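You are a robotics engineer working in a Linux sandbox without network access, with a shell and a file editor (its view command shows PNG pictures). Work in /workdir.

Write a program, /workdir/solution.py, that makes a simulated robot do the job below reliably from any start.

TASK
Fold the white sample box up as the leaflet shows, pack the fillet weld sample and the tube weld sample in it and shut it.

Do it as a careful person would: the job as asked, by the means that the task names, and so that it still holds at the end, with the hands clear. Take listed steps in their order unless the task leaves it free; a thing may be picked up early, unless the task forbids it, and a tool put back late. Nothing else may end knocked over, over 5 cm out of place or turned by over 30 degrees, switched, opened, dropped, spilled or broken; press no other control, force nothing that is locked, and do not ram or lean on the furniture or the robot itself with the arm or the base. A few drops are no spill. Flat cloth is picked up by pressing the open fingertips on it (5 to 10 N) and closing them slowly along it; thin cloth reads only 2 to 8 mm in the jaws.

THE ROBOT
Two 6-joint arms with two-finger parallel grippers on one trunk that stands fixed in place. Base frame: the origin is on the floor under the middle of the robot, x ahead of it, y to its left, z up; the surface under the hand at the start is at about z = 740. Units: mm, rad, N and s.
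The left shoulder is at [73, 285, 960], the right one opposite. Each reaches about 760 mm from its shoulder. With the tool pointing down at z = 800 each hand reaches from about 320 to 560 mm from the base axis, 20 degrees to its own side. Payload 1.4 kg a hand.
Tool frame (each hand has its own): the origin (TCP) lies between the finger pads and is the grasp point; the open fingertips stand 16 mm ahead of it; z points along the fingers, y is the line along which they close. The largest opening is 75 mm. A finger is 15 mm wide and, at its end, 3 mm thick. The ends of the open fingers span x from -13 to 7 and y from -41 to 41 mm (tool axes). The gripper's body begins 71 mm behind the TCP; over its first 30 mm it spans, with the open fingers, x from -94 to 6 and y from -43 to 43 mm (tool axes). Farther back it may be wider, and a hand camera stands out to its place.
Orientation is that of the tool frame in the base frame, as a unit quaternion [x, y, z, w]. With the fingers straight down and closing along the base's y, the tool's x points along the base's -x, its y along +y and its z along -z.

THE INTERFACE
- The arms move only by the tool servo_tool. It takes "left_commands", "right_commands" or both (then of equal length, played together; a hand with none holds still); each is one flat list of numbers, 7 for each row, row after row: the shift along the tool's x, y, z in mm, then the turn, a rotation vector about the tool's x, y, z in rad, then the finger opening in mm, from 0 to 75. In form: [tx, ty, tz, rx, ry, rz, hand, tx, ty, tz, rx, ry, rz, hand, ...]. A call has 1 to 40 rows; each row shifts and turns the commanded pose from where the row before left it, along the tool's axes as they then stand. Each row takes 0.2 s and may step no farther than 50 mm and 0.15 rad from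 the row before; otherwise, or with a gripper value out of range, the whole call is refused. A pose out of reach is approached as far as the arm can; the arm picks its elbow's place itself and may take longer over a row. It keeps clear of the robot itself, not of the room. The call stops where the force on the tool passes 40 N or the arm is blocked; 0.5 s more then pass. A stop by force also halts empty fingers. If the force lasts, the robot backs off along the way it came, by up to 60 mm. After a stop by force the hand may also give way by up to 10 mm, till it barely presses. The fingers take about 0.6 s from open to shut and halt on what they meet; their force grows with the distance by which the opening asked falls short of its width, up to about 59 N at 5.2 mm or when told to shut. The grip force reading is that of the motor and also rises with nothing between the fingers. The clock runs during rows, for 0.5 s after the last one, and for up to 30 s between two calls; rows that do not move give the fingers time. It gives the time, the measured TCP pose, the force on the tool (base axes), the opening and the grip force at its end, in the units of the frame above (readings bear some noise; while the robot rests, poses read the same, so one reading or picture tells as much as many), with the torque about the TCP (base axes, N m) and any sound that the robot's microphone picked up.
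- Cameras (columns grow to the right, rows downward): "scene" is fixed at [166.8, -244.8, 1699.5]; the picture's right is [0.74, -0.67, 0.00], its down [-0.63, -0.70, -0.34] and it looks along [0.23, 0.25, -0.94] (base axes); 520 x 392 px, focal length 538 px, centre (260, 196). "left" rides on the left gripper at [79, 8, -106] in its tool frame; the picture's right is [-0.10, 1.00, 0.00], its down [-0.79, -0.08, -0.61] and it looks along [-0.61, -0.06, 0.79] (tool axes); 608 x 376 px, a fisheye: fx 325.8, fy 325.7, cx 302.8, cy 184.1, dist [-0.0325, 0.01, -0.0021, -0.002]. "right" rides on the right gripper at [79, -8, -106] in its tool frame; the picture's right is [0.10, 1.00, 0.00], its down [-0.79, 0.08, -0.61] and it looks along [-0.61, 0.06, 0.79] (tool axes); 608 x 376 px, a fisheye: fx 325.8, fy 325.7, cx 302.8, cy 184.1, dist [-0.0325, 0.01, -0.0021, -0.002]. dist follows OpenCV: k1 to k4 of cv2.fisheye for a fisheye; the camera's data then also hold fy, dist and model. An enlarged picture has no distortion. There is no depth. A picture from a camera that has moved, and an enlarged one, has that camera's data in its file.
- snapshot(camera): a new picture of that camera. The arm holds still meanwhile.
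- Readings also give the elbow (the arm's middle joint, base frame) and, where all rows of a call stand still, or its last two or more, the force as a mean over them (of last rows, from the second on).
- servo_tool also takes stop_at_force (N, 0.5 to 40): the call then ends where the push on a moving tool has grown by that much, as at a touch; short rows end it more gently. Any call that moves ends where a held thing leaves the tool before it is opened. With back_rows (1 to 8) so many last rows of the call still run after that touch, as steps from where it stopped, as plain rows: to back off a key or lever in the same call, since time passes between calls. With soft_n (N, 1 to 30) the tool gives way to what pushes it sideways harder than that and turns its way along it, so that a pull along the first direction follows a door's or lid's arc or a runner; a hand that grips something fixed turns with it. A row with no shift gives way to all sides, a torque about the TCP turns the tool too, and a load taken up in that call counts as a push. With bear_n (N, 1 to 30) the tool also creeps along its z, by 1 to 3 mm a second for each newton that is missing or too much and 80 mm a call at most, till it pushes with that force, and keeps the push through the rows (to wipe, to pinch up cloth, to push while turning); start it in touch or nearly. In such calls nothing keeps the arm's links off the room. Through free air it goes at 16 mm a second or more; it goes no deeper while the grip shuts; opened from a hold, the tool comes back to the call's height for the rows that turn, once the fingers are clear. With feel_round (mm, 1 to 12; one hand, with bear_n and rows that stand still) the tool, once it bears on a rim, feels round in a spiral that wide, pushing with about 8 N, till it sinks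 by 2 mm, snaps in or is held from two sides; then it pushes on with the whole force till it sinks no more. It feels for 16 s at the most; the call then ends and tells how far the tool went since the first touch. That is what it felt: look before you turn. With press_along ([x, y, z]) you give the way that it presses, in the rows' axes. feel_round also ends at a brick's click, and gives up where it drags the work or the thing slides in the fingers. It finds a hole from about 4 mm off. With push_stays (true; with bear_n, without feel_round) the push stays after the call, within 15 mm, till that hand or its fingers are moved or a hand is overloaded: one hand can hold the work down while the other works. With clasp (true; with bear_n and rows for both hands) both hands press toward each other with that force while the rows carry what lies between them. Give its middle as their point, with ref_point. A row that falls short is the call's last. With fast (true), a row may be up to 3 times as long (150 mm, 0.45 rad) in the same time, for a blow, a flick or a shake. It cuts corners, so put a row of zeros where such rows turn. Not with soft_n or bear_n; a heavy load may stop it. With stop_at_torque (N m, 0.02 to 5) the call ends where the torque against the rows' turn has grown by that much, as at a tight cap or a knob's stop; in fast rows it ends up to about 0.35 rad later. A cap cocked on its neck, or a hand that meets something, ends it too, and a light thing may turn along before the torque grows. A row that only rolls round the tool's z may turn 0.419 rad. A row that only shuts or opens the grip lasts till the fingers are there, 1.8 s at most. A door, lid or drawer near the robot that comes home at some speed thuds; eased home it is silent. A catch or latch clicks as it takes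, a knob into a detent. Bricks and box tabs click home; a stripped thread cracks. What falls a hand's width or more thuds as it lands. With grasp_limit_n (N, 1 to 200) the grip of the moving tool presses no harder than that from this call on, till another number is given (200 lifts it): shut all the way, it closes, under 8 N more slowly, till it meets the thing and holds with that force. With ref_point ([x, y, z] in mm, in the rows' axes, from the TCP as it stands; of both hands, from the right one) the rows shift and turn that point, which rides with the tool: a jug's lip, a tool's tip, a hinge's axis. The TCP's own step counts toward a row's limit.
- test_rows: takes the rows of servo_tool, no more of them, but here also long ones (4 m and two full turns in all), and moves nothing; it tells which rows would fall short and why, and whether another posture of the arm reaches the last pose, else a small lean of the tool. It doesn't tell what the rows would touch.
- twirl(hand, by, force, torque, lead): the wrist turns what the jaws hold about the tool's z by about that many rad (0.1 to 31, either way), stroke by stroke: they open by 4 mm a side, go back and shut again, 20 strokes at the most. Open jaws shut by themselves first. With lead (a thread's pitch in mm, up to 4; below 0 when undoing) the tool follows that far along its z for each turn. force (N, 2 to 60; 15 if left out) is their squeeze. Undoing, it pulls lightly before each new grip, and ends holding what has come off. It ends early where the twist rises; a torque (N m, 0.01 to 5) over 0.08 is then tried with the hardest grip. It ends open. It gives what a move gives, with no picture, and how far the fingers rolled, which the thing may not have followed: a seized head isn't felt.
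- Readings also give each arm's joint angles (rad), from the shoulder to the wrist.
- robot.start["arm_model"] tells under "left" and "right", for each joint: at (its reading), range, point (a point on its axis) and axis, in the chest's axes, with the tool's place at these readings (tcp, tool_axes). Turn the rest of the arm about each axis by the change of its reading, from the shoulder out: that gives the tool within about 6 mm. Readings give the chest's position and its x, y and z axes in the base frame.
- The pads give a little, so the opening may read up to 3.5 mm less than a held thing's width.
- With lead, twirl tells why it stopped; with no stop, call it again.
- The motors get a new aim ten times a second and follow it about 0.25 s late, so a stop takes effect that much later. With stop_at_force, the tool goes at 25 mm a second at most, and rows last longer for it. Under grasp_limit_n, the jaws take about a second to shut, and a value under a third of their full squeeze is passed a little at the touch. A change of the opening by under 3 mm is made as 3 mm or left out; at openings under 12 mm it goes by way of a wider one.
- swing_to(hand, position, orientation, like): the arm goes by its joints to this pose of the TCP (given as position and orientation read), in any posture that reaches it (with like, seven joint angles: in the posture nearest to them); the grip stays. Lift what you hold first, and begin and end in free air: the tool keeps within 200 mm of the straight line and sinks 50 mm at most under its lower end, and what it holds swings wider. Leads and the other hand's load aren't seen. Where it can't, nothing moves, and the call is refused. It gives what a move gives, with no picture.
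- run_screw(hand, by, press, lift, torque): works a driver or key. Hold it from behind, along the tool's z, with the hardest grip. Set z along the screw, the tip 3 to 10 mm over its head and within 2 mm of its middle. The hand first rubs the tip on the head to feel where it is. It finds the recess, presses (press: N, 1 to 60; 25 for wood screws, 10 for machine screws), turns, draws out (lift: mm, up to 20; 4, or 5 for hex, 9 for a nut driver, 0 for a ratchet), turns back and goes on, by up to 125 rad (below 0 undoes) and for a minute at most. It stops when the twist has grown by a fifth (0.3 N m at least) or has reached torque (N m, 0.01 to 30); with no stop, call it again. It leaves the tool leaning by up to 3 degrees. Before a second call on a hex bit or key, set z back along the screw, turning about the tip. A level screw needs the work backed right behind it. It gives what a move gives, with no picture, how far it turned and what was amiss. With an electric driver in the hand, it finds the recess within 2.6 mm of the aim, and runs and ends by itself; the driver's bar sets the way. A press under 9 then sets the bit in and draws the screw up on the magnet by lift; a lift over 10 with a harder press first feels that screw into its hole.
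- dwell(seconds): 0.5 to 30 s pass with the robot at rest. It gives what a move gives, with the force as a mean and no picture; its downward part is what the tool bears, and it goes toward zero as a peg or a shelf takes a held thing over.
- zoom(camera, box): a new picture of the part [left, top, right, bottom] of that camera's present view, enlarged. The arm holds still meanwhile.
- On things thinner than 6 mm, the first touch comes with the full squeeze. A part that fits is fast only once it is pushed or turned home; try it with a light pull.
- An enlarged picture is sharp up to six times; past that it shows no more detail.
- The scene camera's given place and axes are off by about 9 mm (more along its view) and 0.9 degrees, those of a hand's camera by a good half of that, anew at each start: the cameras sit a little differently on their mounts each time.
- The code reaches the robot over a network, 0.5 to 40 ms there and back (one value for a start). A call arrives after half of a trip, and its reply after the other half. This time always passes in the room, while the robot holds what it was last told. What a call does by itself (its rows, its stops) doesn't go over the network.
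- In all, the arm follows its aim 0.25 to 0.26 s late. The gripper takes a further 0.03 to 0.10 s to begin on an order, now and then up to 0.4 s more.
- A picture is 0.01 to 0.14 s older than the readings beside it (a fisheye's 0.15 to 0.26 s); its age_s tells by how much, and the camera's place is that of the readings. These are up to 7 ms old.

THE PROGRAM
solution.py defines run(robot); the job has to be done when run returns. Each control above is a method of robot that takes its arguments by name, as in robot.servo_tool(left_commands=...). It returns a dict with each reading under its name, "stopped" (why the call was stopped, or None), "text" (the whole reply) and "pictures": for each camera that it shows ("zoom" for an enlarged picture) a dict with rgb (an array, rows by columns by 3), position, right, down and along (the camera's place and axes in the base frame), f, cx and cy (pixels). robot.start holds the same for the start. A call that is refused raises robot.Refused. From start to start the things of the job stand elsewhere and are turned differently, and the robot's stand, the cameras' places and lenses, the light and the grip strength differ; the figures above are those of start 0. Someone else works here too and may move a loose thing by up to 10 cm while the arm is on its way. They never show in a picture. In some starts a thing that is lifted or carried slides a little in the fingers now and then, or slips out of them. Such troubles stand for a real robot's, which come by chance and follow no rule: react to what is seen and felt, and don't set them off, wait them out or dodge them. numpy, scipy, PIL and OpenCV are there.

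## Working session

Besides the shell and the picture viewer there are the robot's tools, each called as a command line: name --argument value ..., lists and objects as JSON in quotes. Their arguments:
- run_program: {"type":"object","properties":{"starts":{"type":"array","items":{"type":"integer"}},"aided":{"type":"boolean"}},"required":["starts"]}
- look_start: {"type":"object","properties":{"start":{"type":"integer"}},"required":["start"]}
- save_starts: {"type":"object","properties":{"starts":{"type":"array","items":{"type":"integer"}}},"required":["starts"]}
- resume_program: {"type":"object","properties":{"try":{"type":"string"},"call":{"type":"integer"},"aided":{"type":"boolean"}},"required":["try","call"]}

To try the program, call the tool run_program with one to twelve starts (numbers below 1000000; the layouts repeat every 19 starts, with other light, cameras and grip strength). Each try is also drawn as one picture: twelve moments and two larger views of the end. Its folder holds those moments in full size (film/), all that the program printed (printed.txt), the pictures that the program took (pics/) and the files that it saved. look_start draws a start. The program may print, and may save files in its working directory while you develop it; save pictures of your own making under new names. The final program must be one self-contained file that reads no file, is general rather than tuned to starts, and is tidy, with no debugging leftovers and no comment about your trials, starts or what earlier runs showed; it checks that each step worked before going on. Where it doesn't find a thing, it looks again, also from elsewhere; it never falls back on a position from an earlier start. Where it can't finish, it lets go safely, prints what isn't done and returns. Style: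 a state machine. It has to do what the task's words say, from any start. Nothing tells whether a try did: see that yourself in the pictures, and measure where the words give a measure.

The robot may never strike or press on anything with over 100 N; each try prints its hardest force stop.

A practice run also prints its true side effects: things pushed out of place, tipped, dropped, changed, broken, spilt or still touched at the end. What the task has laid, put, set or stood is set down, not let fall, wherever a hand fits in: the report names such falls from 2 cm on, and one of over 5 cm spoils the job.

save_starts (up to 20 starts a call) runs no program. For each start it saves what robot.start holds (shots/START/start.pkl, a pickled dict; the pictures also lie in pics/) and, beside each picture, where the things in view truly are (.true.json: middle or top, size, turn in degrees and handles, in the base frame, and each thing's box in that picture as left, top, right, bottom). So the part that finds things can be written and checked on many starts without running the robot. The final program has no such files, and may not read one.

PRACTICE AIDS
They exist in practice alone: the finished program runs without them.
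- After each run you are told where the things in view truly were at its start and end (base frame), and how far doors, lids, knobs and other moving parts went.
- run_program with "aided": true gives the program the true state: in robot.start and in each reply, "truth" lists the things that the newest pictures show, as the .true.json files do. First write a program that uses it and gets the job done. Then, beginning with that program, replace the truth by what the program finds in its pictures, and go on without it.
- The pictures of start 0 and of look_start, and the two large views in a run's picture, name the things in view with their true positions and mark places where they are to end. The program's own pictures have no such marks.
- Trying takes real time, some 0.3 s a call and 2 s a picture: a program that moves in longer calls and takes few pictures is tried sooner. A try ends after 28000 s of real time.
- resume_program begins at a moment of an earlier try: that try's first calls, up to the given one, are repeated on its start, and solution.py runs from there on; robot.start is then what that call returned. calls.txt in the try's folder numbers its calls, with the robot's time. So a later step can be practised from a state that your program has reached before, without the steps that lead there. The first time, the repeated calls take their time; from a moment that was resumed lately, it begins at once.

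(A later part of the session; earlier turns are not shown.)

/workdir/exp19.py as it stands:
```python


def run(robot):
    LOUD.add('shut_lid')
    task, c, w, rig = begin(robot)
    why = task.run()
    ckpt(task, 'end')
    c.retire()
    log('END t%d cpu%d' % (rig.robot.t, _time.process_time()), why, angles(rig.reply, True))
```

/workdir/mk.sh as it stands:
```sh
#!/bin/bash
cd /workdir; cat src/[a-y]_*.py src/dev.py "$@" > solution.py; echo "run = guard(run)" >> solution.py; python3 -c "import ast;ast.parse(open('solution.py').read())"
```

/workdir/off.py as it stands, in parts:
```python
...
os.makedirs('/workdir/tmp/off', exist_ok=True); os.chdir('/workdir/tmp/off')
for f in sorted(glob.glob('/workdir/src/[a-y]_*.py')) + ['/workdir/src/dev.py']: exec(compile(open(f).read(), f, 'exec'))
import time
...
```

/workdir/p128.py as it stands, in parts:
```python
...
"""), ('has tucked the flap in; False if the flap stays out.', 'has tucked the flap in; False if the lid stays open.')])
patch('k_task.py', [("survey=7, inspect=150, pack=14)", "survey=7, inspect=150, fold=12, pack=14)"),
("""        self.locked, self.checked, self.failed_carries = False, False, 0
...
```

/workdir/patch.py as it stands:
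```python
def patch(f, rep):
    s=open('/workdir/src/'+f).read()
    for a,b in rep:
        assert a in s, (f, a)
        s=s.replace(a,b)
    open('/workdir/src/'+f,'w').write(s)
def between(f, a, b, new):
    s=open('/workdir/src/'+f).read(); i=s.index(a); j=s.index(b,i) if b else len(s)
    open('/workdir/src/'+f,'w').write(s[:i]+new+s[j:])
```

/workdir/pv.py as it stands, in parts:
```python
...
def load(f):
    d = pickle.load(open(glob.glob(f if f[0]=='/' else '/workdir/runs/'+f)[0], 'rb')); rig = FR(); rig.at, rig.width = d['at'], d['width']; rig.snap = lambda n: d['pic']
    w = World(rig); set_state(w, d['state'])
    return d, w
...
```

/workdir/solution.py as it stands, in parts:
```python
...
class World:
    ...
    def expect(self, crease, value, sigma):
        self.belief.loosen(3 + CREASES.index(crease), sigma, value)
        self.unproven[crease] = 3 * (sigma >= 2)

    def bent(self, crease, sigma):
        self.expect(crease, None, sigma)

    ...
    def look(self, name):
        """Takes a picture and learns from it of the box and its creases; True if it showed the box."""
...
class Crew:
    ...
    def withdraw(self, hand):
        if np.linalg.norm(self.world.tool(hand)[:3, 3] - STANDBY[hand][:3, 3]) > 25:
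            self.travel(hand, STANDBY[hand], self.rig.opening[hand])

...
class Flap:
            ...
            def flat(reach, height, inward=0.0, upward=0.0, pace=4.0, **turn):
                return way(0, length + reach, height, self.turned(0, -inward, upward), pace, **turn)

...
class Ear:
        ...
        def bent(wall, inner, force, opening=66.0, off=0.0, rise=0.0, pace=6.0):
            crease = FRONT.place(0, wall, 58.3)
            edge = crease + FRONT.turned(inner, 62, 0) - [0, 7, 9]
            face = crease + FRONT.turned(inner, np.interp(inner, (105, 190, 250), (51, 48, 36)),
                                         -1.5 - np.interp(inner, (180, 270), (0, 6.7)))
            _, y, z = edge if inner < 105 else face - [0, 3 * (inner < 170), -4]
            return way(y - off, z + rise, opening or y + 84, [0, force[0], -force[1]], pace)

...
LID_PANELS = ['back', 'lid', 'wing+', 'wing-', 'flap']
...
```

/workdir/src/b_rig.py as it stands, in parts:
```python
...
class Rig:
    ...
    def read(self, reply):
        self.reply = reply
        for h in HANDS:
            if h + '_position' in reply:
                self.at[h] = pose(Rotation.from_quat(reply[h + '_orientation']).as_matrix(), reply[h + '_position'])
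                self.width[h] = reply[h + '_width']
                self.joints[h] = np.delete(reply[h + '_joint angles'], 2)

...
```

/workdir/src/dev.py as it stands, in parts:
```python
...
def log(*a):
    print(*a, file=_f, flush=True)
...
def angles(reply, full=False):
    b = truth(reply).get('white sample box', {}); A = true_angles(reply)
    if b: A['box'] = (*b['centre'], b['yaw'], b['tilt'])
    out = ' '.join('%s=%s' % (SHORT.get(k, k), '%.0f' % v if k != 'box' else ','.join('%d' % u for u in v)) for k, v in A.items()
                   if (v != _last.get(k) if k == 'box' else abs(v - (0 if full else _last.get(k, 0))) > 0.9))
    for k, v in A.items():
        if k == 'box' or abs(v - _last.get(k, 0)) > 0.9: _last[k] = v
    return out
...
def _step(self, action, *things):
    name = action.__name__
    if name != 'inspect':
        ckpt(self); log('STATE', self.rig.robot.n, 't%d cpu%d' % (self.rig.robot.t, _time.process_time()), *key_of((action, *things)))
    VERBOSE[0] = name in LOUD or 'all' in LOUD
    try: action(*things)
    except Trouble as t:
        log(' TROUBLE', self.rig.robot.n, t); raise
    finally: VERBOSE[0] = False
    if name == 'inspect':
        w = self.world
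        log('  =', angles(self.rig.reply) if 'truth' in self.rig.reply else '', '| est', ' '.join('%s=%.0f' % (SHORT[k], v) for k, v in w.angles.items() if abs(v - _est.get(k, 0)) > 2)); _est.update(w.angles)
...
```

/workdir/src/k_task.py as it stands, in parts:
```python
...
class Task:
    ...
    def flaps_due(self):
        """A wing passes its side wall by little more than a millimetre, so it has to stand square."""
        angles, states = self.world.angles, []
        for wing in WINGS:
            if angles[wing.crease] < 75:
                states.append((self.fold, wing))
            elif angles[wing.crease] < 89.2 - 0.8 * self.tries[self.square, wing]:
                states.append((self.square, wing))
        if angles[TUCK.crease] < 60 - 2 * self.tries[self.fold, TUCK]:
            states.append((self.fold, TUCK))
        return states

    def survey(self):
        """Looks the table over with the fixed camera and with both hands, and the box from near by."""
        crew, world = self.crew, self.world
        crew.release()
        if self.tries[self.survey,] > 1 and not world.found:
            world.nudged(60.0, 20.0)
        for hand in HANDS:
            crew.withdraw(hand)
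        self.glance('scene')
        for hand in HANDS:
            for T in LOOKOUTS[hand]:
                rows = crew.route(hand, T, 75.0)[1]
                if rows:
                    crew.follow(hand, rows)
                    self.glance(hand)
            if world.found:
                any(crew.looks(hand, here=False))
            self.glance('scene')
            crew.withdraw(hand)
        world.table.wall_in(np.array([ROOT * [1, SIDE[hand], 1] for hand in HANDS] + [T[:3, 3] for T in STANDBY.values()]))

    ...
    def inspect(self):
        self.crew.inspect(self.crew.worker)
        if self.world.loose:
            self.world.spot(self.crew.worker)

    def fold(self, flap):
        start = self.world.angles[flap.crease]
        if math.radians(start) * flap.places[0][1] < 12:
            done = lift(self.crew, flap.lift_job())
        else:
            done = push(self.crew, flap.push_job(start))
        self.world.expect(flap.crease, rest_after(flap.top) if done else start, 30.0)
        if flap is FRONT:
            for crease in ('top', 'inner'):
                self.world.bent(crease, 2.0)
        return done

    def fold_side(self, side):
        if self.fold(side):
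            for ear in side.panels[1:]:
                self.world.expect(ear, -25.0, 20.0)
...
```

```bash
cd /workdir && sed -n 1,260p src/e_world.py
```

```text
# ---- What is believed of the box, the arms and the cameras.

# The filter's state: the box, its creases, the scene camera's error and, for each arm, its errors.
BOX, ANGLES, SCENE = slice(0, 3), slice(3, 17), slice(17, 23)
ARM = {'left': 23, 'right': 51}
OFFSET, SAG, FOOT, MOUNT, PLAY = 0, 6, 10, 16, 22
ARM_SIGMA = np.array([0.02, 0.02, 0.02, 0.04, 0.03, 0.03] + [0.002, 0.002, 0.015, 0.01] + [4.0] * 3 + [0.012] * 3
                     + [3.5] * 3 + [0.006] * 3 + [0.0035, 0.003, 0.003, 0.009, 0.006, 0.006])
SCENE_SIGMA = np.array([8.0, 8.0, 18.0, 0.012, 0.012, 0.012])
TABLE_MIDDLE = np.array([420.0, 40.0])
TIP_CORNER = np.array([6.0, 38.8, 16.0])
SHOVE = (40.0, 15.0)  # mm, degrees
SOUGHT_TOGETHER = ([[(crease,)] for crease in CREASES[:6]] + [[('front',), ('top', 'inner')], [('back',), ('lid',)]]
                   + [[(crease,)] for crease in CREASES[-3:]])
SETTLE = (24, 16, 10, 7, 5, 3, 3)
SURE = 0.76  # What fits a sample's shape less well may be something else.


def skew(v):
    return np.array([[0, -v[2], v[1]], [v[2], 0, -v[0]], [-v[1], v[0], 0]])


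def joint_slip(hand, q, x, play):
    """How far the joints truly stand from their readings, and the weight's torque on the four that it bends."""
    e = x[ARM[hand]:ARM[hand] + len(ARM_SIGMA)]
    T, points, axes = arm_at(hand, q)
    p = np.moveaxis(points, -2, 0)
    masses = (((p[1] + p[2]) / 2, 1.4, 1), ((p[2] + p[3]) / 2, 1.0, 2), (p[4], 0.6, 3), (p[4] + 66 * T[..., :3, 2], 0.8, 5))
    load = np.stack([sum(-9.81e-3 * m * dot(cross(c - p[j], UP), axes[..., j, :]) for c, m, last in masses if last >= j)
                     for j in range(1, 5)], -1)
    slip = e[OFFSET:SAG] + play * e[PLAY:] + 0 * q
    slip[..., 1:5] += e[SAG:FOOT] * load
    return slip, load


def foot_error(hand, x):
    e = x[ARM[hand] + FOOT:ARM[hand] + MOUNT]
    return pose(p=e[:3]) @ turned_about(ROOT * [1, SIDE[hand], 1], e[3:])


def arm_truth(hand, read, x, play=1.0):
    """The true tool pose for a read one, and how a point riding on the tool moves with the arm's errors."""
    q = joints_for(hand, read)[0]
    slip, load = joint_slip(hand, q, x, play)
    points, axes = arm_at(hand, q)[1:]

    def jacobian(at):
        J = np.zeros((6, len(ARM_SIGMA)))
        J[:, OFFSET:SAG] = np.vstack([cross(axes, at - points).T, axes.T])
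        J[:, SAG:FOOT] = J[:, 1:5] * load
        J[:, FOOT:MOUNT] = np.eye(6)
        J[:3, FOOT + 3:MOUNT] = -skew(at - points[0])
        J[:, PLAY:] = J[:, OFFSET:SAG] * play
        return J

    return foot_error(hand, x) @ arm_at(hand, q + slip)[0], jacobian


class Belief:
    """A mean and a covariance, with how well they explained the last pictures."""

    def __init__(self, x, P):
        self.x, self.P = x.copy(), P.copy()
        self.seen, self.matched = np.zeros(len(NAMES)), np.zeros(len(NAMES))
        self.share, self.score, self.moved = 0.0, 0.0, False

    def loosen(self, index, sigma, value=None):
        """Adds doubt to one entry; with a value, starts it afresh."""
        if value is not None:
            self.x[index] = value
            self.P[index, :] = self.P[:, index] = 0
        self.P[index, index] += sigma ** 2

    def shares(self):
        """The creases whose panels should have shown well, and how much of their edges did."""
        return [(crease, self.matched[k] / self.seen[k]) for k, crease in enumerate(CREASES, 1) if self.seen[k] > 12]

    def nudge(self, mm, degrees):
        """The box may have moved by about this much."""
        for index, sigma in enumerate((mm, mm, math.radians(degrees))):
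            self.loosen(index, sigma)


class World:
    """What is known of the box and of the robot's own errors, kept up from pictures."""

    def __init__(self, rig):
        self.rig = rig
        sigma = np.concatenate([[200.0, 200.0, 1.0], np.full(14, 0.3), SCENE_SIGMA, ARM_SIGMA, ARM_SIGMA])
        self.belief = Belief(np.zeros(len(sigma)), np.diag(sigma ** 2))
        self.belief.x[:2] = TABLE_MIDDLE
        self.mount = {h: pose(aim([-0.6095, -0.0598 * SIDE[h], 0.7906], [-0.787, -0.0767 * SIDE[h], -0.6124]),
                              [79.4, 7.8 * SIDE[h], -106.3]) for h in HANDS}
        for h in HANDS:  # A camera's place is least sure along its view.
            part = slice(ARM[h] + MOUNT, ARM[h] + MOUNT + 3)
            self.belief.P[part, part] += 7.0 ** 2 * np.outer(self.mount[h][:3, 2], self.mount[h][:3, 2])
        self.last_look = {h: rig.at[h].copy() for h in HANDS}
        self.table, self.views, self.tips_seen, self.found = Table(), {}, set(), False
        self.unproven = collections.Counter()  # How many more pictures have to bear a crease's angle out.
        self.loose, self.packed = [], []  # Samples, in the base frame and in the box frame.
        self.gaping = False  # The samples were seen in a box whose outline looks shut.

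    @property
    def box(self):
        return box_pose(self.belief.x)

    @property
    def angles(self):
        return dict(zip(CREASES, self.belief.x[ANGLES]))

    @property
    def unclear(self):
        return [crease for crease in CREASES if self.doubt(crease) > 2.5]

    @property
    def clutter(self):
        return np.vstack([self.table.obstacles] + [thing.points() for thing in self.loose])

    def in_box(self, thing):
        return np.abs(apply(inv(self.box), thing.T[:3, 3])[:2]).max() < 77

    def counted(self, thing):
        """Whether a sample that was seen is one of those that count as packed."""
        return any(old.moved(self.box).distance(thing) < 32 or (old.kind is thing.kind and self.in_box(thing))
                   for old in self.packed)

    def doubt(self, crease):
        return math.sqrt(self.belief.P.diagonal()[3 + CREASES.index(crease)])

    def expect(self, crease, value, sigma):
        self.belief.loosen(3 + CREASES.index(crease), sigma, value)
        self.unproven[crease] = 3 * (sigma >= 2)

    def bent(self, crease, sigma):
        self.expect(crease, None, sigma)

    def nudged(self, mm, degrees):
        self.belief.nudge(mm, degrees)

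    def slide_cost(self, places):
        """The cost of sliding the box to these places; infinite where it would meet a thing or leave the table."""
        home, frames = self.belief.x[BOX], panel_poses(self.angles)
        outline = np.vstack([apply(frames[NAMES[k]], [*p, 0.0]) for k, p in zip(EDGE_PANEL[::4], EDGE_PLACE[::4])])
        way = home + np.linspace(0, 1, 6)[:, None, None] * (places - home)
        turned = (outline[:, 0] + 1j * outline[:, 1]) * np.exp(1j * way[..., 2:])
        points = way[..., None, :2] + np.stack([turned.real, turned.imag], -1)
        gap = np.minimum(self.table.gap(points).min(-1), self.table.gap(points[..., outline[:, 2] < 30, :], self.loose).min(-1))
        gap = np.minimum(gap, np.where(outline[:, 2] > 25, points[..., 0] - PLATFORM[1, 0] + 14, np.inf).min(-1))
        depth = self.table.depth(way)
        free = (gap.min(0) >= np.minimum(gap[0], 14)) & (depth.min(0) >= np.minimum(depth[0], 75))
        return np.where(free, np.maximum(34 - gap[1:].min(0), 0) ** 2 / 50 + np.maximum(120 - depth[-1], 0) ** 2 / 200, np.inf)

    def kept_play(self, hand, read):
        step = inv(self.last_look[hand]) @ read
        return 0.8 * math.exp(-np.linalg.norm(step[:3, 3]) / 150 - np.linalg.norm(rotvec(step[:3, :3])) / 0.6)

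    def tool(self, hand, read=None):
        read = self.rig.at[hand] if read is None else read
        return arm_truth(hand, read, self.belief.x, self.kept_play(hand, read))[0]

    def joints(self, hand, T, play=0.0):
        """The joint readings at which the tool truly stands at T, and the arm's stretch left."""
        true, stretch = joints_for(hand, inv(foot_error(hand, self.belief.x)) @ T)
        q = true - joint_slip(hand, true, self.belief.x, play)[0]
        return true - joint_slip(hand, q, self.belief.x, play)[0], stretch

    def reading_for(self, hand, T):
        """The pose that the readings show when the tool truly stands at T."""
        rough = arm_at(hand, self.joints(hand, T)[0])[0]
        return arm_at(hand, self.joints(hand, T, self.kept_play(hand, rough))[0])[0]

    def camera(self, view, x):
        """The true place of a view's camera, and its twist by the state."""
        J = np.zeros((6, len(x)))
        if view.read is None:
            J[:, SCENE] = np.eye(6)
            e, T = x[SCENE], view.cam.T
            return pose(rot(e[3:]) @ T[:3, :3], T[:3, 3] + e[:3]), J
        first = ARM[view.name]
        tool, jacobian = arm_truth(view.name, view.read, x)
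        C = tool @ self.true_mount(view.name, x)
        J[:, first:first + len(ARM_SIGMA)] = jacobian(C[:3, 3])
        J[:3, first + MOUNT:first + MOUNT + 3] = J[3:, first + MOUNT + 3:first + PLAY] = tool[:3, :3]
        return C, J

    def true_mount(self, hand, x):
        e, M = x[ARM[hand] + MOUNT:ARM[hand] + PLAY], self.mount[hand]
        return pose(rot(e[3:]) @ M[:3, :3], M[:3, 3] + e[:3])

    def view(self, name, picture):
        """Prepares a picture: notes the hand's pose and blanks out what the robot hides."""
        cam, b = Camera(picture), self.belief
        view = View(name, cam, None if name == 'scene' else cam.T @ inv(self.mount[name]))
        if view.read is not None:
            if name not in self.tips_seen and self.rig.width[name] > 70 and self.see_fingertips(name, cam):
                self.tips_seen.add(name)
            kept = self.kept_play(name, view.read)
            part = slice(ARM[name] + PLAY, ARM[name] + len(ARM_SIGMA))
            b.x[part] *= kept
            b.P[part, :] *= kept
            b.P[:, part] *= kept
            b.P[part, part] += (1 - kept ** 2) * np.diag(ARM_SIGMA[PLAY:] ** 2)
            self.last_look[name] = view.read
        self.blank_out(view)
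        self.views[name] = view
        return view

    def blank_out(self, view):
        x = self.belief.x
        back = inv(self.camera(view, x)[0])
        hulls = [apply(back, p) for p in trunk_hulls()]
        for h in HANDS:
            if h == view.name:
                hulls += [apply(inv(self.true_mount(h, x)), p) for p in gripper_hulls(self.rig.width[h])]
            else:
                hulls += [apply(back, p) for p in arm_hulls(h, self.tool(h), self.rig.width[h])]
        view.usable = np.pad(~hull_mask(view.cam, hulls, 4)[3:-3, 3:-3], 3).astype(np.float32)

    def edges(self, view, x):
        """The edges in a view for a state, and how they shift with it."""
        C, twist = self.camera(view, x)
        edges = Edges(view, C, x[:17])
        J = edges.by_camera() @ twist
        J[:, :17] += edges.by_box()
        return edges, J

    def fit(self, views, prior, start=None, reaches=SETTLE, without=()):
        """The belief after laying the model's edges on those in the views; panels that some creases move may be left out."""
        x = (prior.x if start is None else start).copy()
        root = np.linalg.cholesky(prior.P + 1e-12 * np.eye(len(x)))
        counted = ~MOVED[[CREASES.index(name) for name in without]].any(0)
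        for reach in reaches:
            rows = []
            for view in views:
                edges, J = self.edges(view, x)
                shift, strength = edges.nearest(reach)
                rows.append((J @ root, shift, strength * edges.weight * counted[edges.panel]))
            J, shift, weight = (np.concatenate(part) for part in zip(*rows))
            pull, step = np.linalg.solve(root, prior.x - x), np.zeros(len(x))
            for width in (0.6 * reach, 0.4 * reach, 0.25 * reach):
                w = weight / (1 + ((shift - J @ step) / max(width, 1.5)) ** 2) ** 2 / (2.0 + 0.3 * reach * reach)
                information = np.eye(len(x)) + (J.T * w) @ J
                step = np.linalg.solve(information, pull + J.T @ (w * shift))
            x += root @ step
        result = Belief(x, root @ np.linalg.solve(information, root.T))
        result.P = (result.P + result.P.T) / 2
        for view in views:
            edges = Edges(view, self.camera(view, x)[0], x[:17])
            result.seen += np.bincount(edges.panel, edges.weight, len(NAMES)) * counted
            result.matched += np.bincount(edges.panel, edges.hits(1.5), len(NAMES)) * counted
        result.share = result.matched.sum() / max(result.seen.sum(), 1.0)
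        result.score = result.matched.sum() - 0.4 * result.seen.sum() - 0.5 * np.sum(np.linalg.solve(root, x - prior.x) ** 2)
        return result

    def locate(self, view, without):
        """Fits the box where it should be; if that fails, seeks it farther off, as far as it may have gone."""
        prior = self.belief
        best = self.fit([view], prior, without=without)
```

```bash
cd /workdir && cat > t71.py <<'E'
import pickle, glob, re, numpy as np
for f in sorted(glob.glob('runs/1[123]*_start*/log.txt')):
    L = open(f).read().split('\n'); on = False
    for i, l in enumerate(L):
        if l.startswith('STATE'): on = 'shut_lid' in l
        m = re.match(r'  look (\d+) s', l)
        if on and m and i + 1 < len(L):
            m2 = re.match(r'  look (\d+) (\w)', L[i + 1])
            if m2:
                g = glob.glob(f.replace('log.txt', 'd%03d_*.pkl' % int(m2[1])))
                if g:
                    d = pickle.load(open(g[0], 'rb')); x = d['state']['belief']['x']
                    print(f.split('/')[1], l[:60].strip(), '|', x[12:17].round())
E
python3 t71.py | tail -42; sed -n 1,30p src/c_model.py | grep -n "CREASES"
```

```text
111_start24 look 608 s 0.71/63 err [-7 -3 -2] be-+4 I-3 w+-3 B? L? | [90. 90. 88. 88. 88.]
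111_start26 look 634 s FAIL err [7 4 1] be-+3 I-3 w--3 B? L? | [90. 90. 88. 88. 88.]
111_start35 look 759 s FAIL err [11  0  1] be-+4 T+5 I-6 B? L? | [90. 90. 88. 88. 88.]
111_start39 look 558 s FAIL err [-1 14  1] be-+4 B? L? | [90. 90. 88. 88. 88.]
111_start40 look 597 s FAIL err [-6 -1 -1] be++6 be-+3 T+3 I-3 w+-3 B? | [90. 90. 88. 88. 88.]
111_start41 look 825 s FAIL err [-11   3  -1] be-+3 I-4 w+-3 B? L? | [90. 90. 88. 88. 88.]
111_start42 look 610 s 0.91/36 err [5 6 1] be-+4 w--3 B? L? | [91. 87. 88. 88. 88.]
111_start43 look 561 s 0.89/93 err [-4 -3 -1] be-+5 w+-3 B? L? | [92. 87. 88. 88. 88.]
116_start45 look 632 s 0.84/53 err [5 7 1] L-8 B? | [91. 87. 88. 88. 88.]
116_start46 look 741 s FAIL err [-7 -4 -1] be++3 be-+4 w--3 B? L? | [90. 90. 88. 88. 88.]
116_start47 look 685 s 0.92/121 err [-4  2  1] be-+3 B? L? | [91. 88. 88. 88. 88.]
116_start48 look 768 s FAIL err [ 3 -1  0] be-+3 T+3 I-4 w+-3 w--3 B? | [90. 90. 88. 88. 88.]
116_start49 look 609 s FAIL err [6 1 1] be-+4 w+-3 B? L? | [90. 90. 88. 88. 88.]
116_start51 look 709 s FAIL err [ 0 -8  0] be++4 be-+5 fl+3 B? L? | [90. 90. 88. 88. 88.]
116_start52 look 792 s 0.93/74 err [-9  3  0] T+4 I-5 L-7 B? | [93. 84. 88. 88. 88.]
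118_start53 look 695 s FAIL err [-2 -3 -1] be++7 be-+3 T+3 I-3 B? L? | [90. 90. 88. 88. 88.]
121_start54 look 587 s FAIL err [9 0 0] be-+4 w--3 fl+3 B? L? | [90. 90. 88. 88. 88.]
121_start55 look 589 s FAIL err [ 4 11  1] be++4 be-+5 I-3 B? L? | [90. 90. 88. 88. 88.]
121_start56 look 630 s 0.95/42 err [-16   0   0] be-+4 T+3 I-3 fl+3 B? | [87. 92. 88. 88. 88.]
121_start58 look 563 s FAIL err [-7 23  2] be++4 be-+3 fl-8 B? L? | [50. 50. 91. 90. 72.]
121_start58 look 601 s FAIL err [0 2 1] be++4 be-+4 B? L? | [90. 90. 88. 88. 88.]
121_start59 look 675 s FAIL err [-3 -1  0] w+-3 B? L? | [90. 90. 88. 88. 88.]
121_start61 look 604 s 0.75/45 err [4 6 1] be++5 L-4 B? | [88. 88. 88. 88. 88.]
122_start58 look 549 s FAIL err [-3 12  1] be-+3 B? L? | [90. 90. 88. 88. 88.]
123_start55 look 581 s FAIL err [7 2 0] I-3 B? L? | [90. 90. 88. 88. 88.]
124_start43 look 560 s 0.88/88 err [-5 -4 -1] be-+5 w+-3 B? L? | [92. 87. 88. 88. 88.]
126_start71 look 807 s 0.90/51 err [-8  3  1] be-+4 B? L? | [90. 90. 88. 88. 88.]
129_start71 look 809 s 0.93/43 err [-6 -1  0] w-+3 B? L? | [50. 50. 90. 81. 73.]
129_start71 look 845 s 0.93/43 err [-6  0  1] fl+8 B? L? | [50. 50. 91. 80. 73.]
129_start71 look 876 s 0.92/44 err [-7  0  1] fl+5 B? L? | [50. 50. 90. 79. 70.]
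129_start71 look 935 s 0.91/44 err [-6  0  0] fl+5 B? L? | [50. 50. 89. 79. 69.]
129_start71 look 1002 s 0.88/43 err [-7  1  0] w-+11 fl+3 B? L? | [50. 50. 89. 79. 67.]
129_start71 look 1033 s 0.89/43 err [-6  1  0] w-+11 B? L? | [50. 50. 89. 79. 67.]
132_start71 look 799 s 0.92/41 err [-6  0  0] fl-7 B? L? | [50. 50. 90. 87. 66.]
133_start71 look 799 s 0.91/42 err [-5  0  0] fl-7 B? L? | [50. 50. 90. 87. 66.]
133_start71 look 848 s 0.91/49 err [-6  0  0] be-+4 B? L? | [90. 90. 88. 88. 88.]
134_start71 look 840 s 0.90/49 err [-8  2  1] w--4 fl+15 B? L? | [90. 90. 88. 88. 88.]
134_start71 look 1068 s 0.86/45 err [-7  1  0] fl+15 B? L? | [50. 50. 88. 91. 87.]
```

```bash
cd /workdir && cat > p135.py <<'E'
from patch import *
patch('k_task.py', [
("""            elif angles[wing.crease] < 89.2 - 0.8 * self.tries[self.square, wing]:
""", """            elif angles[wing.crease] < 89.2 - 0.8 * self.tries[self.square, wing] and not self.tries[self.raise_lid,]:
"""),
("""            for crease in ('top', 'inner'):
                self.world.bent(crease, 2.0)
        return done
""", """            for crease in ('top', 'inner'):
                self.world.bent(crease, 2.0)
        elif flap.crease in LID_PANELS:  # The other hand has pressed the lid flat.
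            for crease in LID_PANELS[:2]:
                self.world.expect(crease, 0.0, 0.3 + abs(self.world.angles[crease]) / 2)
        return done
"""),
("""        crew, world = self.crew, self.world
        world.gaping = False
""", """        crew, world = self.crew, self.world
        world.gaping, flap = False, world.angles['flap']
"""),
("""            crew.withdraw(hand)
        world.look('scene')

    def check_lid""", """            crew.withdraw(hand)
        world.look('scene')
        self.inspect()
        if world.angles['back'] + world.angles['lid'] < 140:
            world.expect('flap', flap, 10.0)

    def check_lid"""),
])
E
python3 p135.py
python3 - <<'E'
s=open('/workdir/src/dev.py').read()
s=s.replace("    if name == 'inspect':\n        w = self.world","    if name in ('inspect', 'shut_lid'):\n        w = self.world")
open('/workdir/src/dev.py','w').write(s)
E
./mk.sh exp19.py && python3 -c "import ast;ast.parse(open('solution.py').read())"
```

```text
(no output)
```

run_program --starts '[72,73,74,75,76,77,78,79,80,81]' --aided true

```text
start 72: the program ran to its end; ended at 1471 s after 817 calls; force stops 1, the hardest at 40 N; side effects: none; picture: runs/135_start72/film.png
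truly, at the start (base frame, mm): white sample box middle [432.0, 170.0, 741.0], turned -17.0 degrees; fillet weld sample middle [362.0, -130.0, 749.0], turned -110.0 degrees; white sample box inside top [432.0, 172.0, 743.0], turned -17.0 degrees; tube weld sample middle [561.0, -171.0, 751.0], turned 179.0 degrees; white sample box left front ear middle [300.0, 98.0, 741.0], turned to -0.0 degrees (shut 90.0, open 0.0); white sample box left side middle [331.0, 201.0, 741.0], turned to -0.0 degrees (shut 90.0, open 0.0); white sample box front wall middle [400.0, 64.0, 741.0], turned to -0.0 degrees (shut 90.0, open 0.0); white sample box wall top middle [390.0, 33.0, 741.0], turned to -0.0 degrees (shut 90.0, open 0.0); white sample box inner wall middle [381.0, 3.0, 741.0], turned to -0.0 degrees (shut 90.0, open 0.0); white sample box left back ear middle [362.0, 304.0, 741.0], turned to 0.0 degrees (shut 90.0, open 0.0); white sample box right front ear middle [502.0, 37.0, 741.0], turned to -0.0 degrees (shut 90.0, open 0.0); white sample box back wall middle [464.0, 276.0, 741.0], turned to -0.0 degrees (shut 90.0, open 0.0); white sample box right side middle [533.0, 139.0, 741.0], turned to -0.0 degrees (shut 90.0, open 0.0); white sample box right back ear middle [564.0, 242.0, 741.0], turned to 0.0 degrees (shut 90.0, open 0.0); white sample box left lid wing middle [406.0, 408.0, 741.0], turned to 0.0 degrees (shut 90.0, open 0.0); white sample box lid middle [495.0, 377.0, 741.0], turned to 0.0 degrees (shut 90.0, open 0.0)
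truly, at the end (base frame, mm): white sample box middle [379.0, -69.0, 741.0], turned 0.0 degrees; white sample box wall top middle [379.0, -148.0, 800.0], turned to 83.8 degrees (shut 90.0, open 0.0); white sample box front wall middle [379.0, -151.0, 771.0], turned to 89.5 degrees (shut 90.0, open 0.0); white sample box inner wall middle [379.0, -144.0, 772.0], turned to 95.4 degrees (shut 90.0, open 0.0); white sample box lid flap middle [379.0, -139.0, 775.0], turned to 87.5 degrees (shut 90.0, open 0.0); white sample box left lid wing middle [306.0, -65.0, 777.0], turned to 89.3 degrees (shut 90.0, open 0.0); white sample box left side middle [302.0, -69.0, 771.0], turned to 89.3 degrees (shut 90.0, open 0.0); white sample box lid middle [379.0, -62.0, 799.0], turned to 92.3 degrees (shut 90.0, open 0.0); white sample box right side middle [456.0, -69.0, 771.0], turned to 89.3 degrees (shut 90.0, open 0.0); white sample box left back ear middle [331.0, 9.0, 771.0], turned to 89.6 degrees (shut 90.0, open 0.0); white sample box back wall middle [379.0, 14.0, 771.0], turned to 87.8 degrees (shut 90.0, open 0.0); large ball finial middle [396.0, 670.0, 766.0], turned -90.0 degrees; small ball finial middle [466.0, 670.0, 760.0], turned -90.0 degrees
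truly, parts that move: white sample box left front ear turns from 90 (shut) to 0 (open) degrees: -0 at the start, -49.2 to 172 on the way, 89.6 at the end; white sample box left side turns from 90 (shut) to 0 (open) degrees: -0 at the start, -0 to 152.2 on the way, 89.3 at the end; white sample box front wall turns from 90 (shut) to 0 (open) degrees: -0 at the start, -0.1 to 90.9 on the way, 89.5 at the end; white sample box wall top turns from 90 (shut) to 0 (open) degrees: -0 at the start, -0 to 98.4 on the way, 83.8 at the end; white sample box inner wall turns from 90 (shut) to 0 (open) degrees: -0 at the start, -0 to 110.6 on the way, 95.4 at the end; white sample box left back ear turns from 90 (shut) to 0 (open) degrees: 0 at the start, -39.7 to 172 on the way, 89.6 at the end; white sample box right front ear turns from 90 (shut) to 0 (open) degrees: -0 at the start, -74.5 to 172 on the way, 90.8 at the end; white sample box back wall turns from 90 (shut) to 0 (open) degrees: -0 at the start, -1.1 to 90.5 on the way, 87.8 at the end

start 73: the program ran to its end; ended at 1008 s after 596 calls; force stops 2, the hardest at 40 N; side effects: none; picture: runs/135_start73/film.png
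truly, at the start (base frame, mm): white sample box middle [273.0, 34.0, 741.0], turned 1.0 degrees; fillet weld sample middle [423.0, -137.0, 749.0], turned 90.0 degrees; white sample box inside top [273.0, 35.0, 743.0], turned 1.0 degrees; tube weld sample middle [556.0, -212.0, 751.0], turned 86.0 degrees; white sample box left side middle [168.0, 32.0, 741.0], turned to -0.0 degrees (shut 90.0, open 0.0); white sample box back wall middle [271.0, 144.0, 741.0], turned to -0.0 degrees (shut 90.0, open 0.0); white sample box inner wall middle [276.0, -142.0, 741.0], turned to -0.0 degrees (shut 90.0, open 0.0); white sample box right side middle [379.0, 35.0, 741.0], turned to -0.0 degrees (shut 90.0, open 0.0); white sample box front wall middle [275.0, -77.0, 741.0], turned to -0.0 degrees (shut 90.0, open 0.0); white sample box right front ear middle [381.0, -72.0, 741.0], turned to -0.0 degrees (shut 90.0, open 0.0); white sample box left back ear middle [166.0, 139.0, 741.0], turned to 0.0 degrees (shut 90.0, open 0.0); white sample box wall top middle [276.0, -110.0, 741.0], turned to -0.0 degrees (shut 90.0, open 0.0); white sample box left front ear middle [170.0, -76.0, 741.0], turned to -0.0 degrees (shut 90.0, open 0.0); white sample box right back ear middle [377.0, 143.0, 741.0], turned to 0.0 degrees (shut 90.0, open 0.0); white sample box lid middle [270.0, 250.0, 741.0], turned to 0.0 degrees (shut 90.0, open 0.0); white sample box left lid wing middle [175.0, 252.0, 741.0], turned to 0.0 degrees (shut 90.0, open 0.0)
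truly, at the end (base frame, mm): white sample box wall top middle [392.0, -187.0, 800.0], turned to 84.1 degrees (shut 90.0, open 0.0); white sample box front wall middle [392.0, -190.0, 771.0], turned to 89.5 degrees (shut 90.0, open 0.0); white sample box lid flap middle [392.0, -179.0, 775.0], turned to 87.7 degrees (shut 90.0, open 0.0); white sample box inner wall middle [392.0, -183.0, 772.0], turned to 95.2 degrees (shut 90.0, open 0.0); white sample box left lid wing middle [318.0, -107.0, 777.0], turned to 89.5 degrees (shut 90.0, open 0.0); white sample box left side middle [313.0, -110.0, 771.0], turned to 89.3 degrees (shut 90.0, open 0.0); white sample box lid middle [390.0, -101.0, 800.0], turned to 92.1 degrees (shut 90.0, open 0.0); white sample box right side middle [467.0, -107.0, 771.0], turned to 89.3 degrees (shut 90.0, open 0.0); white sample box left back ear middle [341.0, -31.0, 771.0], turned to 89.6 degrees (shut 90.0, open 0.0); large ball finial middle [396.0, 620.0, 766.0], turned -90.0 degrees; white sample box back wall middle [388.0, -26.0, 771.0], turned to 87.8 degrees (shut 90.0, open 0.0); small ball finial middle [466.0, 620.0, 760.0], turned -90.0 degrees; large ball finial middle [396.0, 690.0, 766.0], turned -90.0 degrees; small ball finial middle [466.0, 690.0, 760.0], turned -90.0 degrees
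truly, parts that move: white sample box left side turns from 90 (shut) to 0 (open) degrees: -0 at the start, -0 to 150.9 on the way, 89.3 at the end; white sample box back wall turns from 90 (shut) to 0 (open) degrees: -0 at the start, -0.9 to 90.5 on the way, 87.8 at the end; white sample box inner wall turns from 90 (shut) to 0 (open) degrees: -0 at the start, -0 to 114.1 on the way, 95.2 at the end; white sample box right side turns from 90 (shut) to 0 (open) degrees: -0 at the start, -0 to 148.4 on the way, 89.3 at the end; white sample box front wall turns from 90 (shut) to 0 (open) degrees: -0 at the start, -0 to 90.5 on the way, 89.5 at the end; white sample box right front ear turns from 90 (shut) to 0 (open) degrees: -0 at the start, -34.1 to 172 on the way, 90.2 at the end; white sample box left back ear turns from 90 (shut) to 0 (open) degrees: 0 at the start, -34.6 to 172 on the way, 89.6 at the end; white sample box wall top turns from 90 (shut) to 0 (open) degrees: -0 at the start, -0.2 to 98.5 on the way, 84.1 at the end

start 74: the program ran to its end; ended at 1059 s after 619 calls; force stops 0; side effects: none; picture: runs/135_start74/film.png
truly, at the start (base frame, mm): white sample box middle [407.0, 29.0, 741.0], turned -34.0 degrees; fillet weld sample middle [578.0, -155.0, 749.0], turned 5.0 degrees; white sample box inside top [408.0, 31.0, 743.0], turned -34.0 degrees; tube weld sample middle [533.0, -257.0, 751.0], turned -30.0 degrees; white sample box inner wall middle [309.0, -116.0, 741.0], turned to -0.0 degrees (shut 90.0, open 0.0); white sample box left front ear middle [259.0, -1.0, 741.0], turned to -0.0 degrees (shut 90.0, open 0.0); white sample box left side middle [319.0, 88.0, 741.0], turned to -0.0 degrees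 (shut 90.0, open 0.0); white sample box wall top middle [327.0, -89.0, 741.0], turned to -0.0 degrees (shut 90.0, open 0.0); white sample box right front ear middle [434.0, -119.0, 741.0], turned to -0.0 degrees (shut 90.0, open 0.0); white sample box front wall middle [345.0, -63.0, 741.0], turned to -0.0 degrees (shut 90.0, open 0.0); white sample box left back ear middle [379.0, 178.0, 741.0], turned to 0.0 degrees (shut 90.0, open 0.0); white sample box right side middle [495.0, -30.0, 741.0], turned to -0.0 degrees (shut 90.0, open 0.0); white sample box back wall middle [469.0, 121.0, 741.0], turned to -0.0 degrees (shut 90.0, open 0.0); white sample box left lid wing middle [451.0, 264.0, 741.0], turned to 0.0 degrees (shut 90.0, open 0.0); white sample box right back ear middle [555.0, 60.0, 741.0], turned to 0.0 degrees (shut 90.0, open 0.0); white sample box lid middle [528.0, 209.0, 741.0], turned to 0.0 degrees (shut 90.0, open 0.0)
truly, at the end (base frame, mm): white sample box wall top middle [395.0, -242.0, 800.0], turned to 82.5 degrees (shut 90.0, open 0.0); white sample box left front ear middle [347.0, -242.0, 771.0], turned to 89.6 degrees (shut 90.0, open 0.0); white sample box front wall middle [395.0, -245.0, 771.0], turned to 89.6 degrees (shut 90.0, open 0.0); white sample box lid flap middle [395.0, -233.0, 775.0], turned to 87.7 degrees (shut 90.0, open 0.0); white sample box inner wall middle [395.0, -238.0, 772.0], turned to 96.8 degrees (shut 90.0, open 0.0); white sample box left lid wing middle [322.0, -160.0, 777.0], turned to 89.5 degrees (shut 90.0, open 0.0); white sample box left side middle [317.0, -164.0, 771.0], turned to 89.3 degrees (shut 90.0, open 0.0); white sample box lid middle [394.0, -156.0, 799.0], turned to 92.2 degrees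 (shut 90.0, open 0.0); large ball finial middle [446.0, 520.0, 766.0], turned -90.0 degrees; white sample box right side middle [470.0, -162.0, 771.0], turned to 91.1 degrees (shut 90.0, open 0.0); white sample box back wall middle [393.0, -81.0, 771.0], turned to 87.8 degrees (shut 90.0, open 0.0); small ball finial middle [516.0, 520.0, 760.0], turned -90.0 degrees; large ball finial middle [446.0, 590.0, 766.0], turned -90.0 degrees; small ball finial middle [516.0, 590.0, 760.0], turned -90.0 degrees; small ball finial middle [581.0, 555.0, 760.0], turned -90.0 degrees
truly, parts that move: white sample box inner wall turns from 90 (shut) to 0 (open) degrees: -0 at the start, -0 to 111.6 on the way, 96.8 at the end; white sample box left front ear turns from 90 (shut) to 0 (open) degrees: -0 at the start, -43.4 to 172 on the way, 89.6 at the end; white sample box left side turns from 90 (shut) to 0 (open) degrees: -0 at the start, -0 to 150.6 on the way, 89.3 at the end; white sample box wall top turns from 90 (shut) to 0 (open) degrees: -0 at the start, -0.1 to 97.9 on the way, 82.5 at the end; white sample box right front ear turns from 90 (shut) to 0 (open) degrees: -0 at the start, -76.6 to 172 on the way, 89.6 at the end; white sample box front wall turns from 90 (shut) to 0 (open) degrees: -0 at the start, -0.1 to 90.5 on the way, 89.6 at the end; white sample box left back ear turns from 90 (shut) to 0 (open) degrees: 0 at the start, -34.8 to 172 on the way, 89.7 at the end; white sample box right side turns from 90 (shut) to 0 (open) degrees: -0 at the start, -0 to 160.7 on the way, 91.1 at the end

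start 75: the program ran to its end; ended at 1172 s after 651 calls; force stops 0; side effects: none; picture: runs/135_start75/film.png
truly, at the start (base frame, mm): white sample box middle [331.0, 35.0, 741.0], turned 31.0 degrees; fillet weld sample middle [466.0, -269.0, 749.0], turned -62.0 degrees; white sample box inside top [330.0, 37.0, 743.0], turned 31.0 degrees; tube weld sample middle [260.0, -338.0, 751.0], turned -129.0 degrees; white sample box left side middle [240.0, -19.0, 741.0], turned to -0.0 degrees (shut 90.0, open 0.0); white sample box left back ear middle [186.0, 74.0, 741.0], turned to 0.0 degrees (shut 90.0, open 0.0); white sample box back wall middle [275.0, 131.0, 741.0], turned to -0.0 degrees (shut 90.0, open 0.0); white sample box left front ear middle [295.0, -111.0, 741.0], turned to -0.0 degrees (shut 90.0, open 0.0); white sample box front wall middle [388.0, -60.0, 741.0], turned to -0.0 degrees (shut 90.0, open 0.0); white sample box right side middle [422.0, 89.0, 741.0], turned to -0.0 degrees (shut 90.0, open 0.0); white sample box wall top middle [404.0, -88.0, 741.0], turned to -0.0 degrees (shut 90.0, open 0.0); white sample box right back ear middle [367.0, 182.0, 741.0], turned to 0.0 degrees (shut 90.0, open 0.0); white sample box lid middle [221.0, 221.0, 741.0], turned to 0.0 degrees (shut 90.0, open 0.0); white sample box left lid wing middle [138.0, 176.0, 741.0], turned to 0.0 degrees (shut 90.0, open 0.0); white sample box inner wall middle [421.0, -115.0, 741.0], turned to -0.0 degrees (shut 90.0, open 0.0); white sample box right front ear middle [477.0, -3.0, 741.0], turned to -0.0 degrees (shut 90.0, open 0.0)
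truly, at the end (base frame, mm): white sample box wall top middle [413.0, -247.0, 800.0], turned to 83.8 degrees (shut 90.0, open 0.0); white sample box front wall middle [413.0, -250.0, 771.0], turned to 89.6 degrees (shut 90.0, open 0.0); white sample box lid flap middle [413.0, -238.0, 775.0], turned to 87.5 degrees (shut 90.0, open 0.0); white sample box inner wall middle [413.0, -243.0, 772.0], turned to 95.4 degrees (shut 90.0, open 0.0); white sample box left lid wing middle [339.0, -166.0, 777.0], turned to 89.5 degrees (shut 90.0, open 0.0); white sample box left side middle [334.0, -170.0, 771.0], turned to 89.3 degrees (shut 90.0, open 0.0); white sample box lid middle [411.0, -161.0, 799.0], turned to 92.3 degrees (shut 90.0, open 0.0); large ball finial middle [346.0, 520.0, 766.0], turned -90.0 degrees; small ball finial middle [416.0, 520.0, 760.0], turned -90.0 degrees; white sample box right side middle [487.0, -166.0, 771.0], turned to 91.2 degrees (shut 90.0, open 0.0); white sample box left back ear middle [361.0, -91.0, 771.0], turned to 89.5 degrees (shut 90.0, open 0.0); white sample box back wall middle [409.0, -85.0, 771.0], turned to 87.8 degrees (shut 90.0, open 0.0); large ball finial middle [346.0, 590.0, 766.0], turned -90.0 degrees; small ball finial middle [416.0, 590.0, 760.0], turned -90.0 degrees; small ball finial middle [481.0, 555.0, 760.0], turned -90.0 degrees
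truly, parts that move: white sample box left side turns from 90 (shut) to 0 (open) degrees: -0 at the start, -0 to 149.9 on the way, 89.3 at the end; white sample box left back ear turns from 90 (shut) to 0 (open) degrees: 0 at the start, -40.4 to 172 on the way, 89.5 at the end; white sample box back wall turns from 90 (shut) to 0 (open) degrees: -0 at the start, -0.7 to 90.5 on the way, 87.8 at the end; white sample box left front ear turns from 90 (shut) to 0 (open) degrees: -0 at the start, -32.2 to 172 on the way, 89.6 at the end; white sample box front wall turns from 90 (shut) to 0 (open) degrees: -0 at the start, -1.9 to 90.5 on the way, 89.6 at the end; white sample box right side turns from 90 (shut) to 0 (open) degrees: -0 at the start, -0 to 160.7 on the way, 91.2 at the end; white sample box wall top turns from 90 (shut) to 0 (open) degrees: -0 at the start, -0.2 to 97.7 on the way, 83.8 at the end; white sample box right back ear turns from 90 (shut) to 0 (open) degrees: 0 at the start, -76.6 to 172 on the way, 89.7 at the end

start 76: the program ran to its end; ended at 1141 s after 642 calls; force stops 0; side effects: none; picture: runs/135_start76/film.png
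truly, at the start (base frame, mm): white sample box middle [299.0, 5.0, 741.0], turned 30.0 degrees; fillet weld sample middle [330.0, -248.0, 749.0], turned 37.0 degrees; white sample box inside top [298.0, 6.0, 743.0], turned 30.0 degrees; tube weld sample middle [493.0, -227.0, 751.0], turned -8.0 degrees; white sample box back wall middle [244.0, 101.0, 741.0], turned to -0.0 degrees (shut 90.0, open 0.0); white sample box left side middle [207.0, -48.0, 741.0], turned to -0.0 degrees (shut 90.0, open 0.0); white sample box right side middle [390.0, 57.0, 741.0], turned to -0.0 degrees (shut 90.0, open 0.0); white sample box left back ear middle [154.0, 46.0, 741.0], turned to 0.0 degrees (shut 90.0, open 0.0); white sample box front wall middle [354.0, -91.0, 741.0], turned to -0.0 degrees (shut 90.0, open 0.0); white sample box right back ear middle [337.0, 150.0, 741.0], turned to 0.0 degrees (shut 90.0, open 0.0); white sample box left front ear middle [261.0, -141.0, 741.0], turned to -0.0 degrees (shut 90.0, open 0.0); white sample box wall top middle [370.0, -120.0, 741.0], turned to -0.0 degrees (shut 90.0, open 0.0); white sample box right front ear middle [444.0, -36.0, 741.0], turned to -0.0 degrees (shut 90.0, open 0.0); white sample box lid middle [191.0, 192.0, 741.0], turned to -0.0 degrees (shut 90.0, open 0.0); white sample box inner wall middle [386.0, -147.0, 741.0], turned to -0.0 degrees (shut 90.0, open 0.0); white sample box left lid wing middle [108.0, 148.0, 741.0], turned to 0.0 degrees (shut 90.0, open 0.0)
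truly, at the end (base frame, mm): white sample box wall top middle [464.0, -178.0, 800.0], turned to 86.5 degrees (shut 90.0, open 0.0); white sample box left side middle [370.0, -123.0, 771.0], turned to 91.3 degrees (shut 90.0, open 0.0); white sample box left lid wing middle [372.0, -118.0, 774.0], turned to 89.9 degrees (shut 90.0, open 0.0); white sample box front wall middle [465.0, -181.0, 771.0], turned to 89.5 degrees (shut 90.0, open 0.0); white sample box inner wall middle [463.0, -175.0, 771.0], turned to 92.8 degrees (shut 90.0, open 0.0); white sample box lid flap middle [462.0, -170.0, 769.0], turned to 85.4 degrees (shut 90.0, open 0.0); large ball finial middle [346.0, 570.0, 766.0], turned -90.0 degrees; white sample box lid middle [441.0, -96.0, 796.0], turned to 94.5 degrees (shut 90.0, open 0.0); small ball finial middle [416.0, 570.0, 760.0], turned -90.0 degrees; white sample box left back ear middle [377.0, -40.0, 770.0], turned to 89.9 degrees (shut 90.0, open 0.0); large ball finial middle [346.0, 640.0, 766.0], turned -90.0 degrees; white sample box back wall middle [420.0, -23.0, 771.0], turned to 88.0 degrees (shut 90.0, open 0.0); white sample box right side middle [516.0, -82.0, 771.0], turned to 91.2 degrees (shut 90.0, open 0.0); small ball finial middle [481.0, 605.0, 760.0], turned -90.0 degrees; small ball finial middle [416.0, 640.0, 760.0], turned -90.0 degrees
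truly, parts that move: white sample box back wall turns from 90 (shut) to 0 (open) degrees: -0 at the start, -0.7 to 90.5 on the way, 88 at the end; white sample box left side turns from 90 (shut) to 0 (open) degrees: -0 at the start, -0 to 150.9 on the way, 91.3 at the end; white sample box right side turns from 90 (shut) to 0 (open) degrees: -0 at the start, -0 to 160.8 on the way, 91.2 at the end; white sample box left back ear turns from 90 (shut) to 0 (open) degrees: 0 at the start, -44.4 to 172 on the way, 89.9 at the end; white sample box front wall turns from 90 (shut) to 0 (open) degrees: -0 at the start, -1 to 90.5 on the way, 89.5 at the end; white sample box right back ear turns from 90 (shut) to 0 (open) degrees: 0 at the start, -77 to 172 on the way, 89.5 at the end; white sample box left front ear turns from 90 (shut) to 0 (open) degrees: -0 at the start, -35.7 to 172 on the way, 89.6 at the end; white sample box wall top turns from 90 (shut) to 0 (open) degrees: -0 at the start, -0.2 to 97.6 on the way, 86.5 at the end

start 77: the program ran to its end; ended at 1149 s after 673 calls; force stops 0; side effects: none; picture: runs/135_start77/film.png
truly, at the start (base frame, mm): white sample box middle [375.0, 14.0, 741.0], turned 35.0 degrees; fillet weld sample middle [452.0, -250.0, 749.0], turned 143.0 degrees; white sample box inside top [374.0, 16.0, 743.0], turned 35.0 degrees; tube weld sample middle [317.0, -239.0, 751.0], turned -115.0 degrees; white sample box left back ear middle [227.0, 41.0, 741.0], turned to 0.0 degrees (shut 90.0, open 0.0); white sample box back wall middle [311.0, 105.0, 741.0], turned to -0.0 degrees (shut 90.0, open 0.0); white sample box left side middle [289.0, -47.0, 741.0], turned to -0.0 degrees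 (shut 90.0, open 0.0); white sample box left lid wing middle [171.0, 139.0, 741.0], turned to 0.0 degrees (shut 90.0, open 0.0); white sample box lid middle [249.0, 191.0, 741.0], turned to 0.0 degrees (shut 90.0, open 0.0); white sample box right back ear middle [398.0, 163.0, 741.0], turned to 0.0 degrees (shut 90.0, open 0.0); white sample box right side middle [461.0, 76.0, 741.0], turned to -0.0 degrees (shut 90.0, open 0.0); white sample box left front ear middle [351.0, -134.0, 741.0], turned to -0.0 degrees (shut 90.0, open 0.0); white sample box front wall middle [439.0, -76.0, 741.0], turned to -0.0 degrees (shut 90.0, open 0.0); white sample box right lid wing middle [324.0, 248.0, 741.0], turned to 0.0 degrees (shut 90.0, open 0.0); white sample box wall top middle [458.0, -102.0, 741.0], turned to -0.0 degrees (shut 90.0, open 0.0); white sample box lid flap middle [191.0, 273.0, 741.0], turned to 0.0 degrees (shut 90.0, open 0.0)
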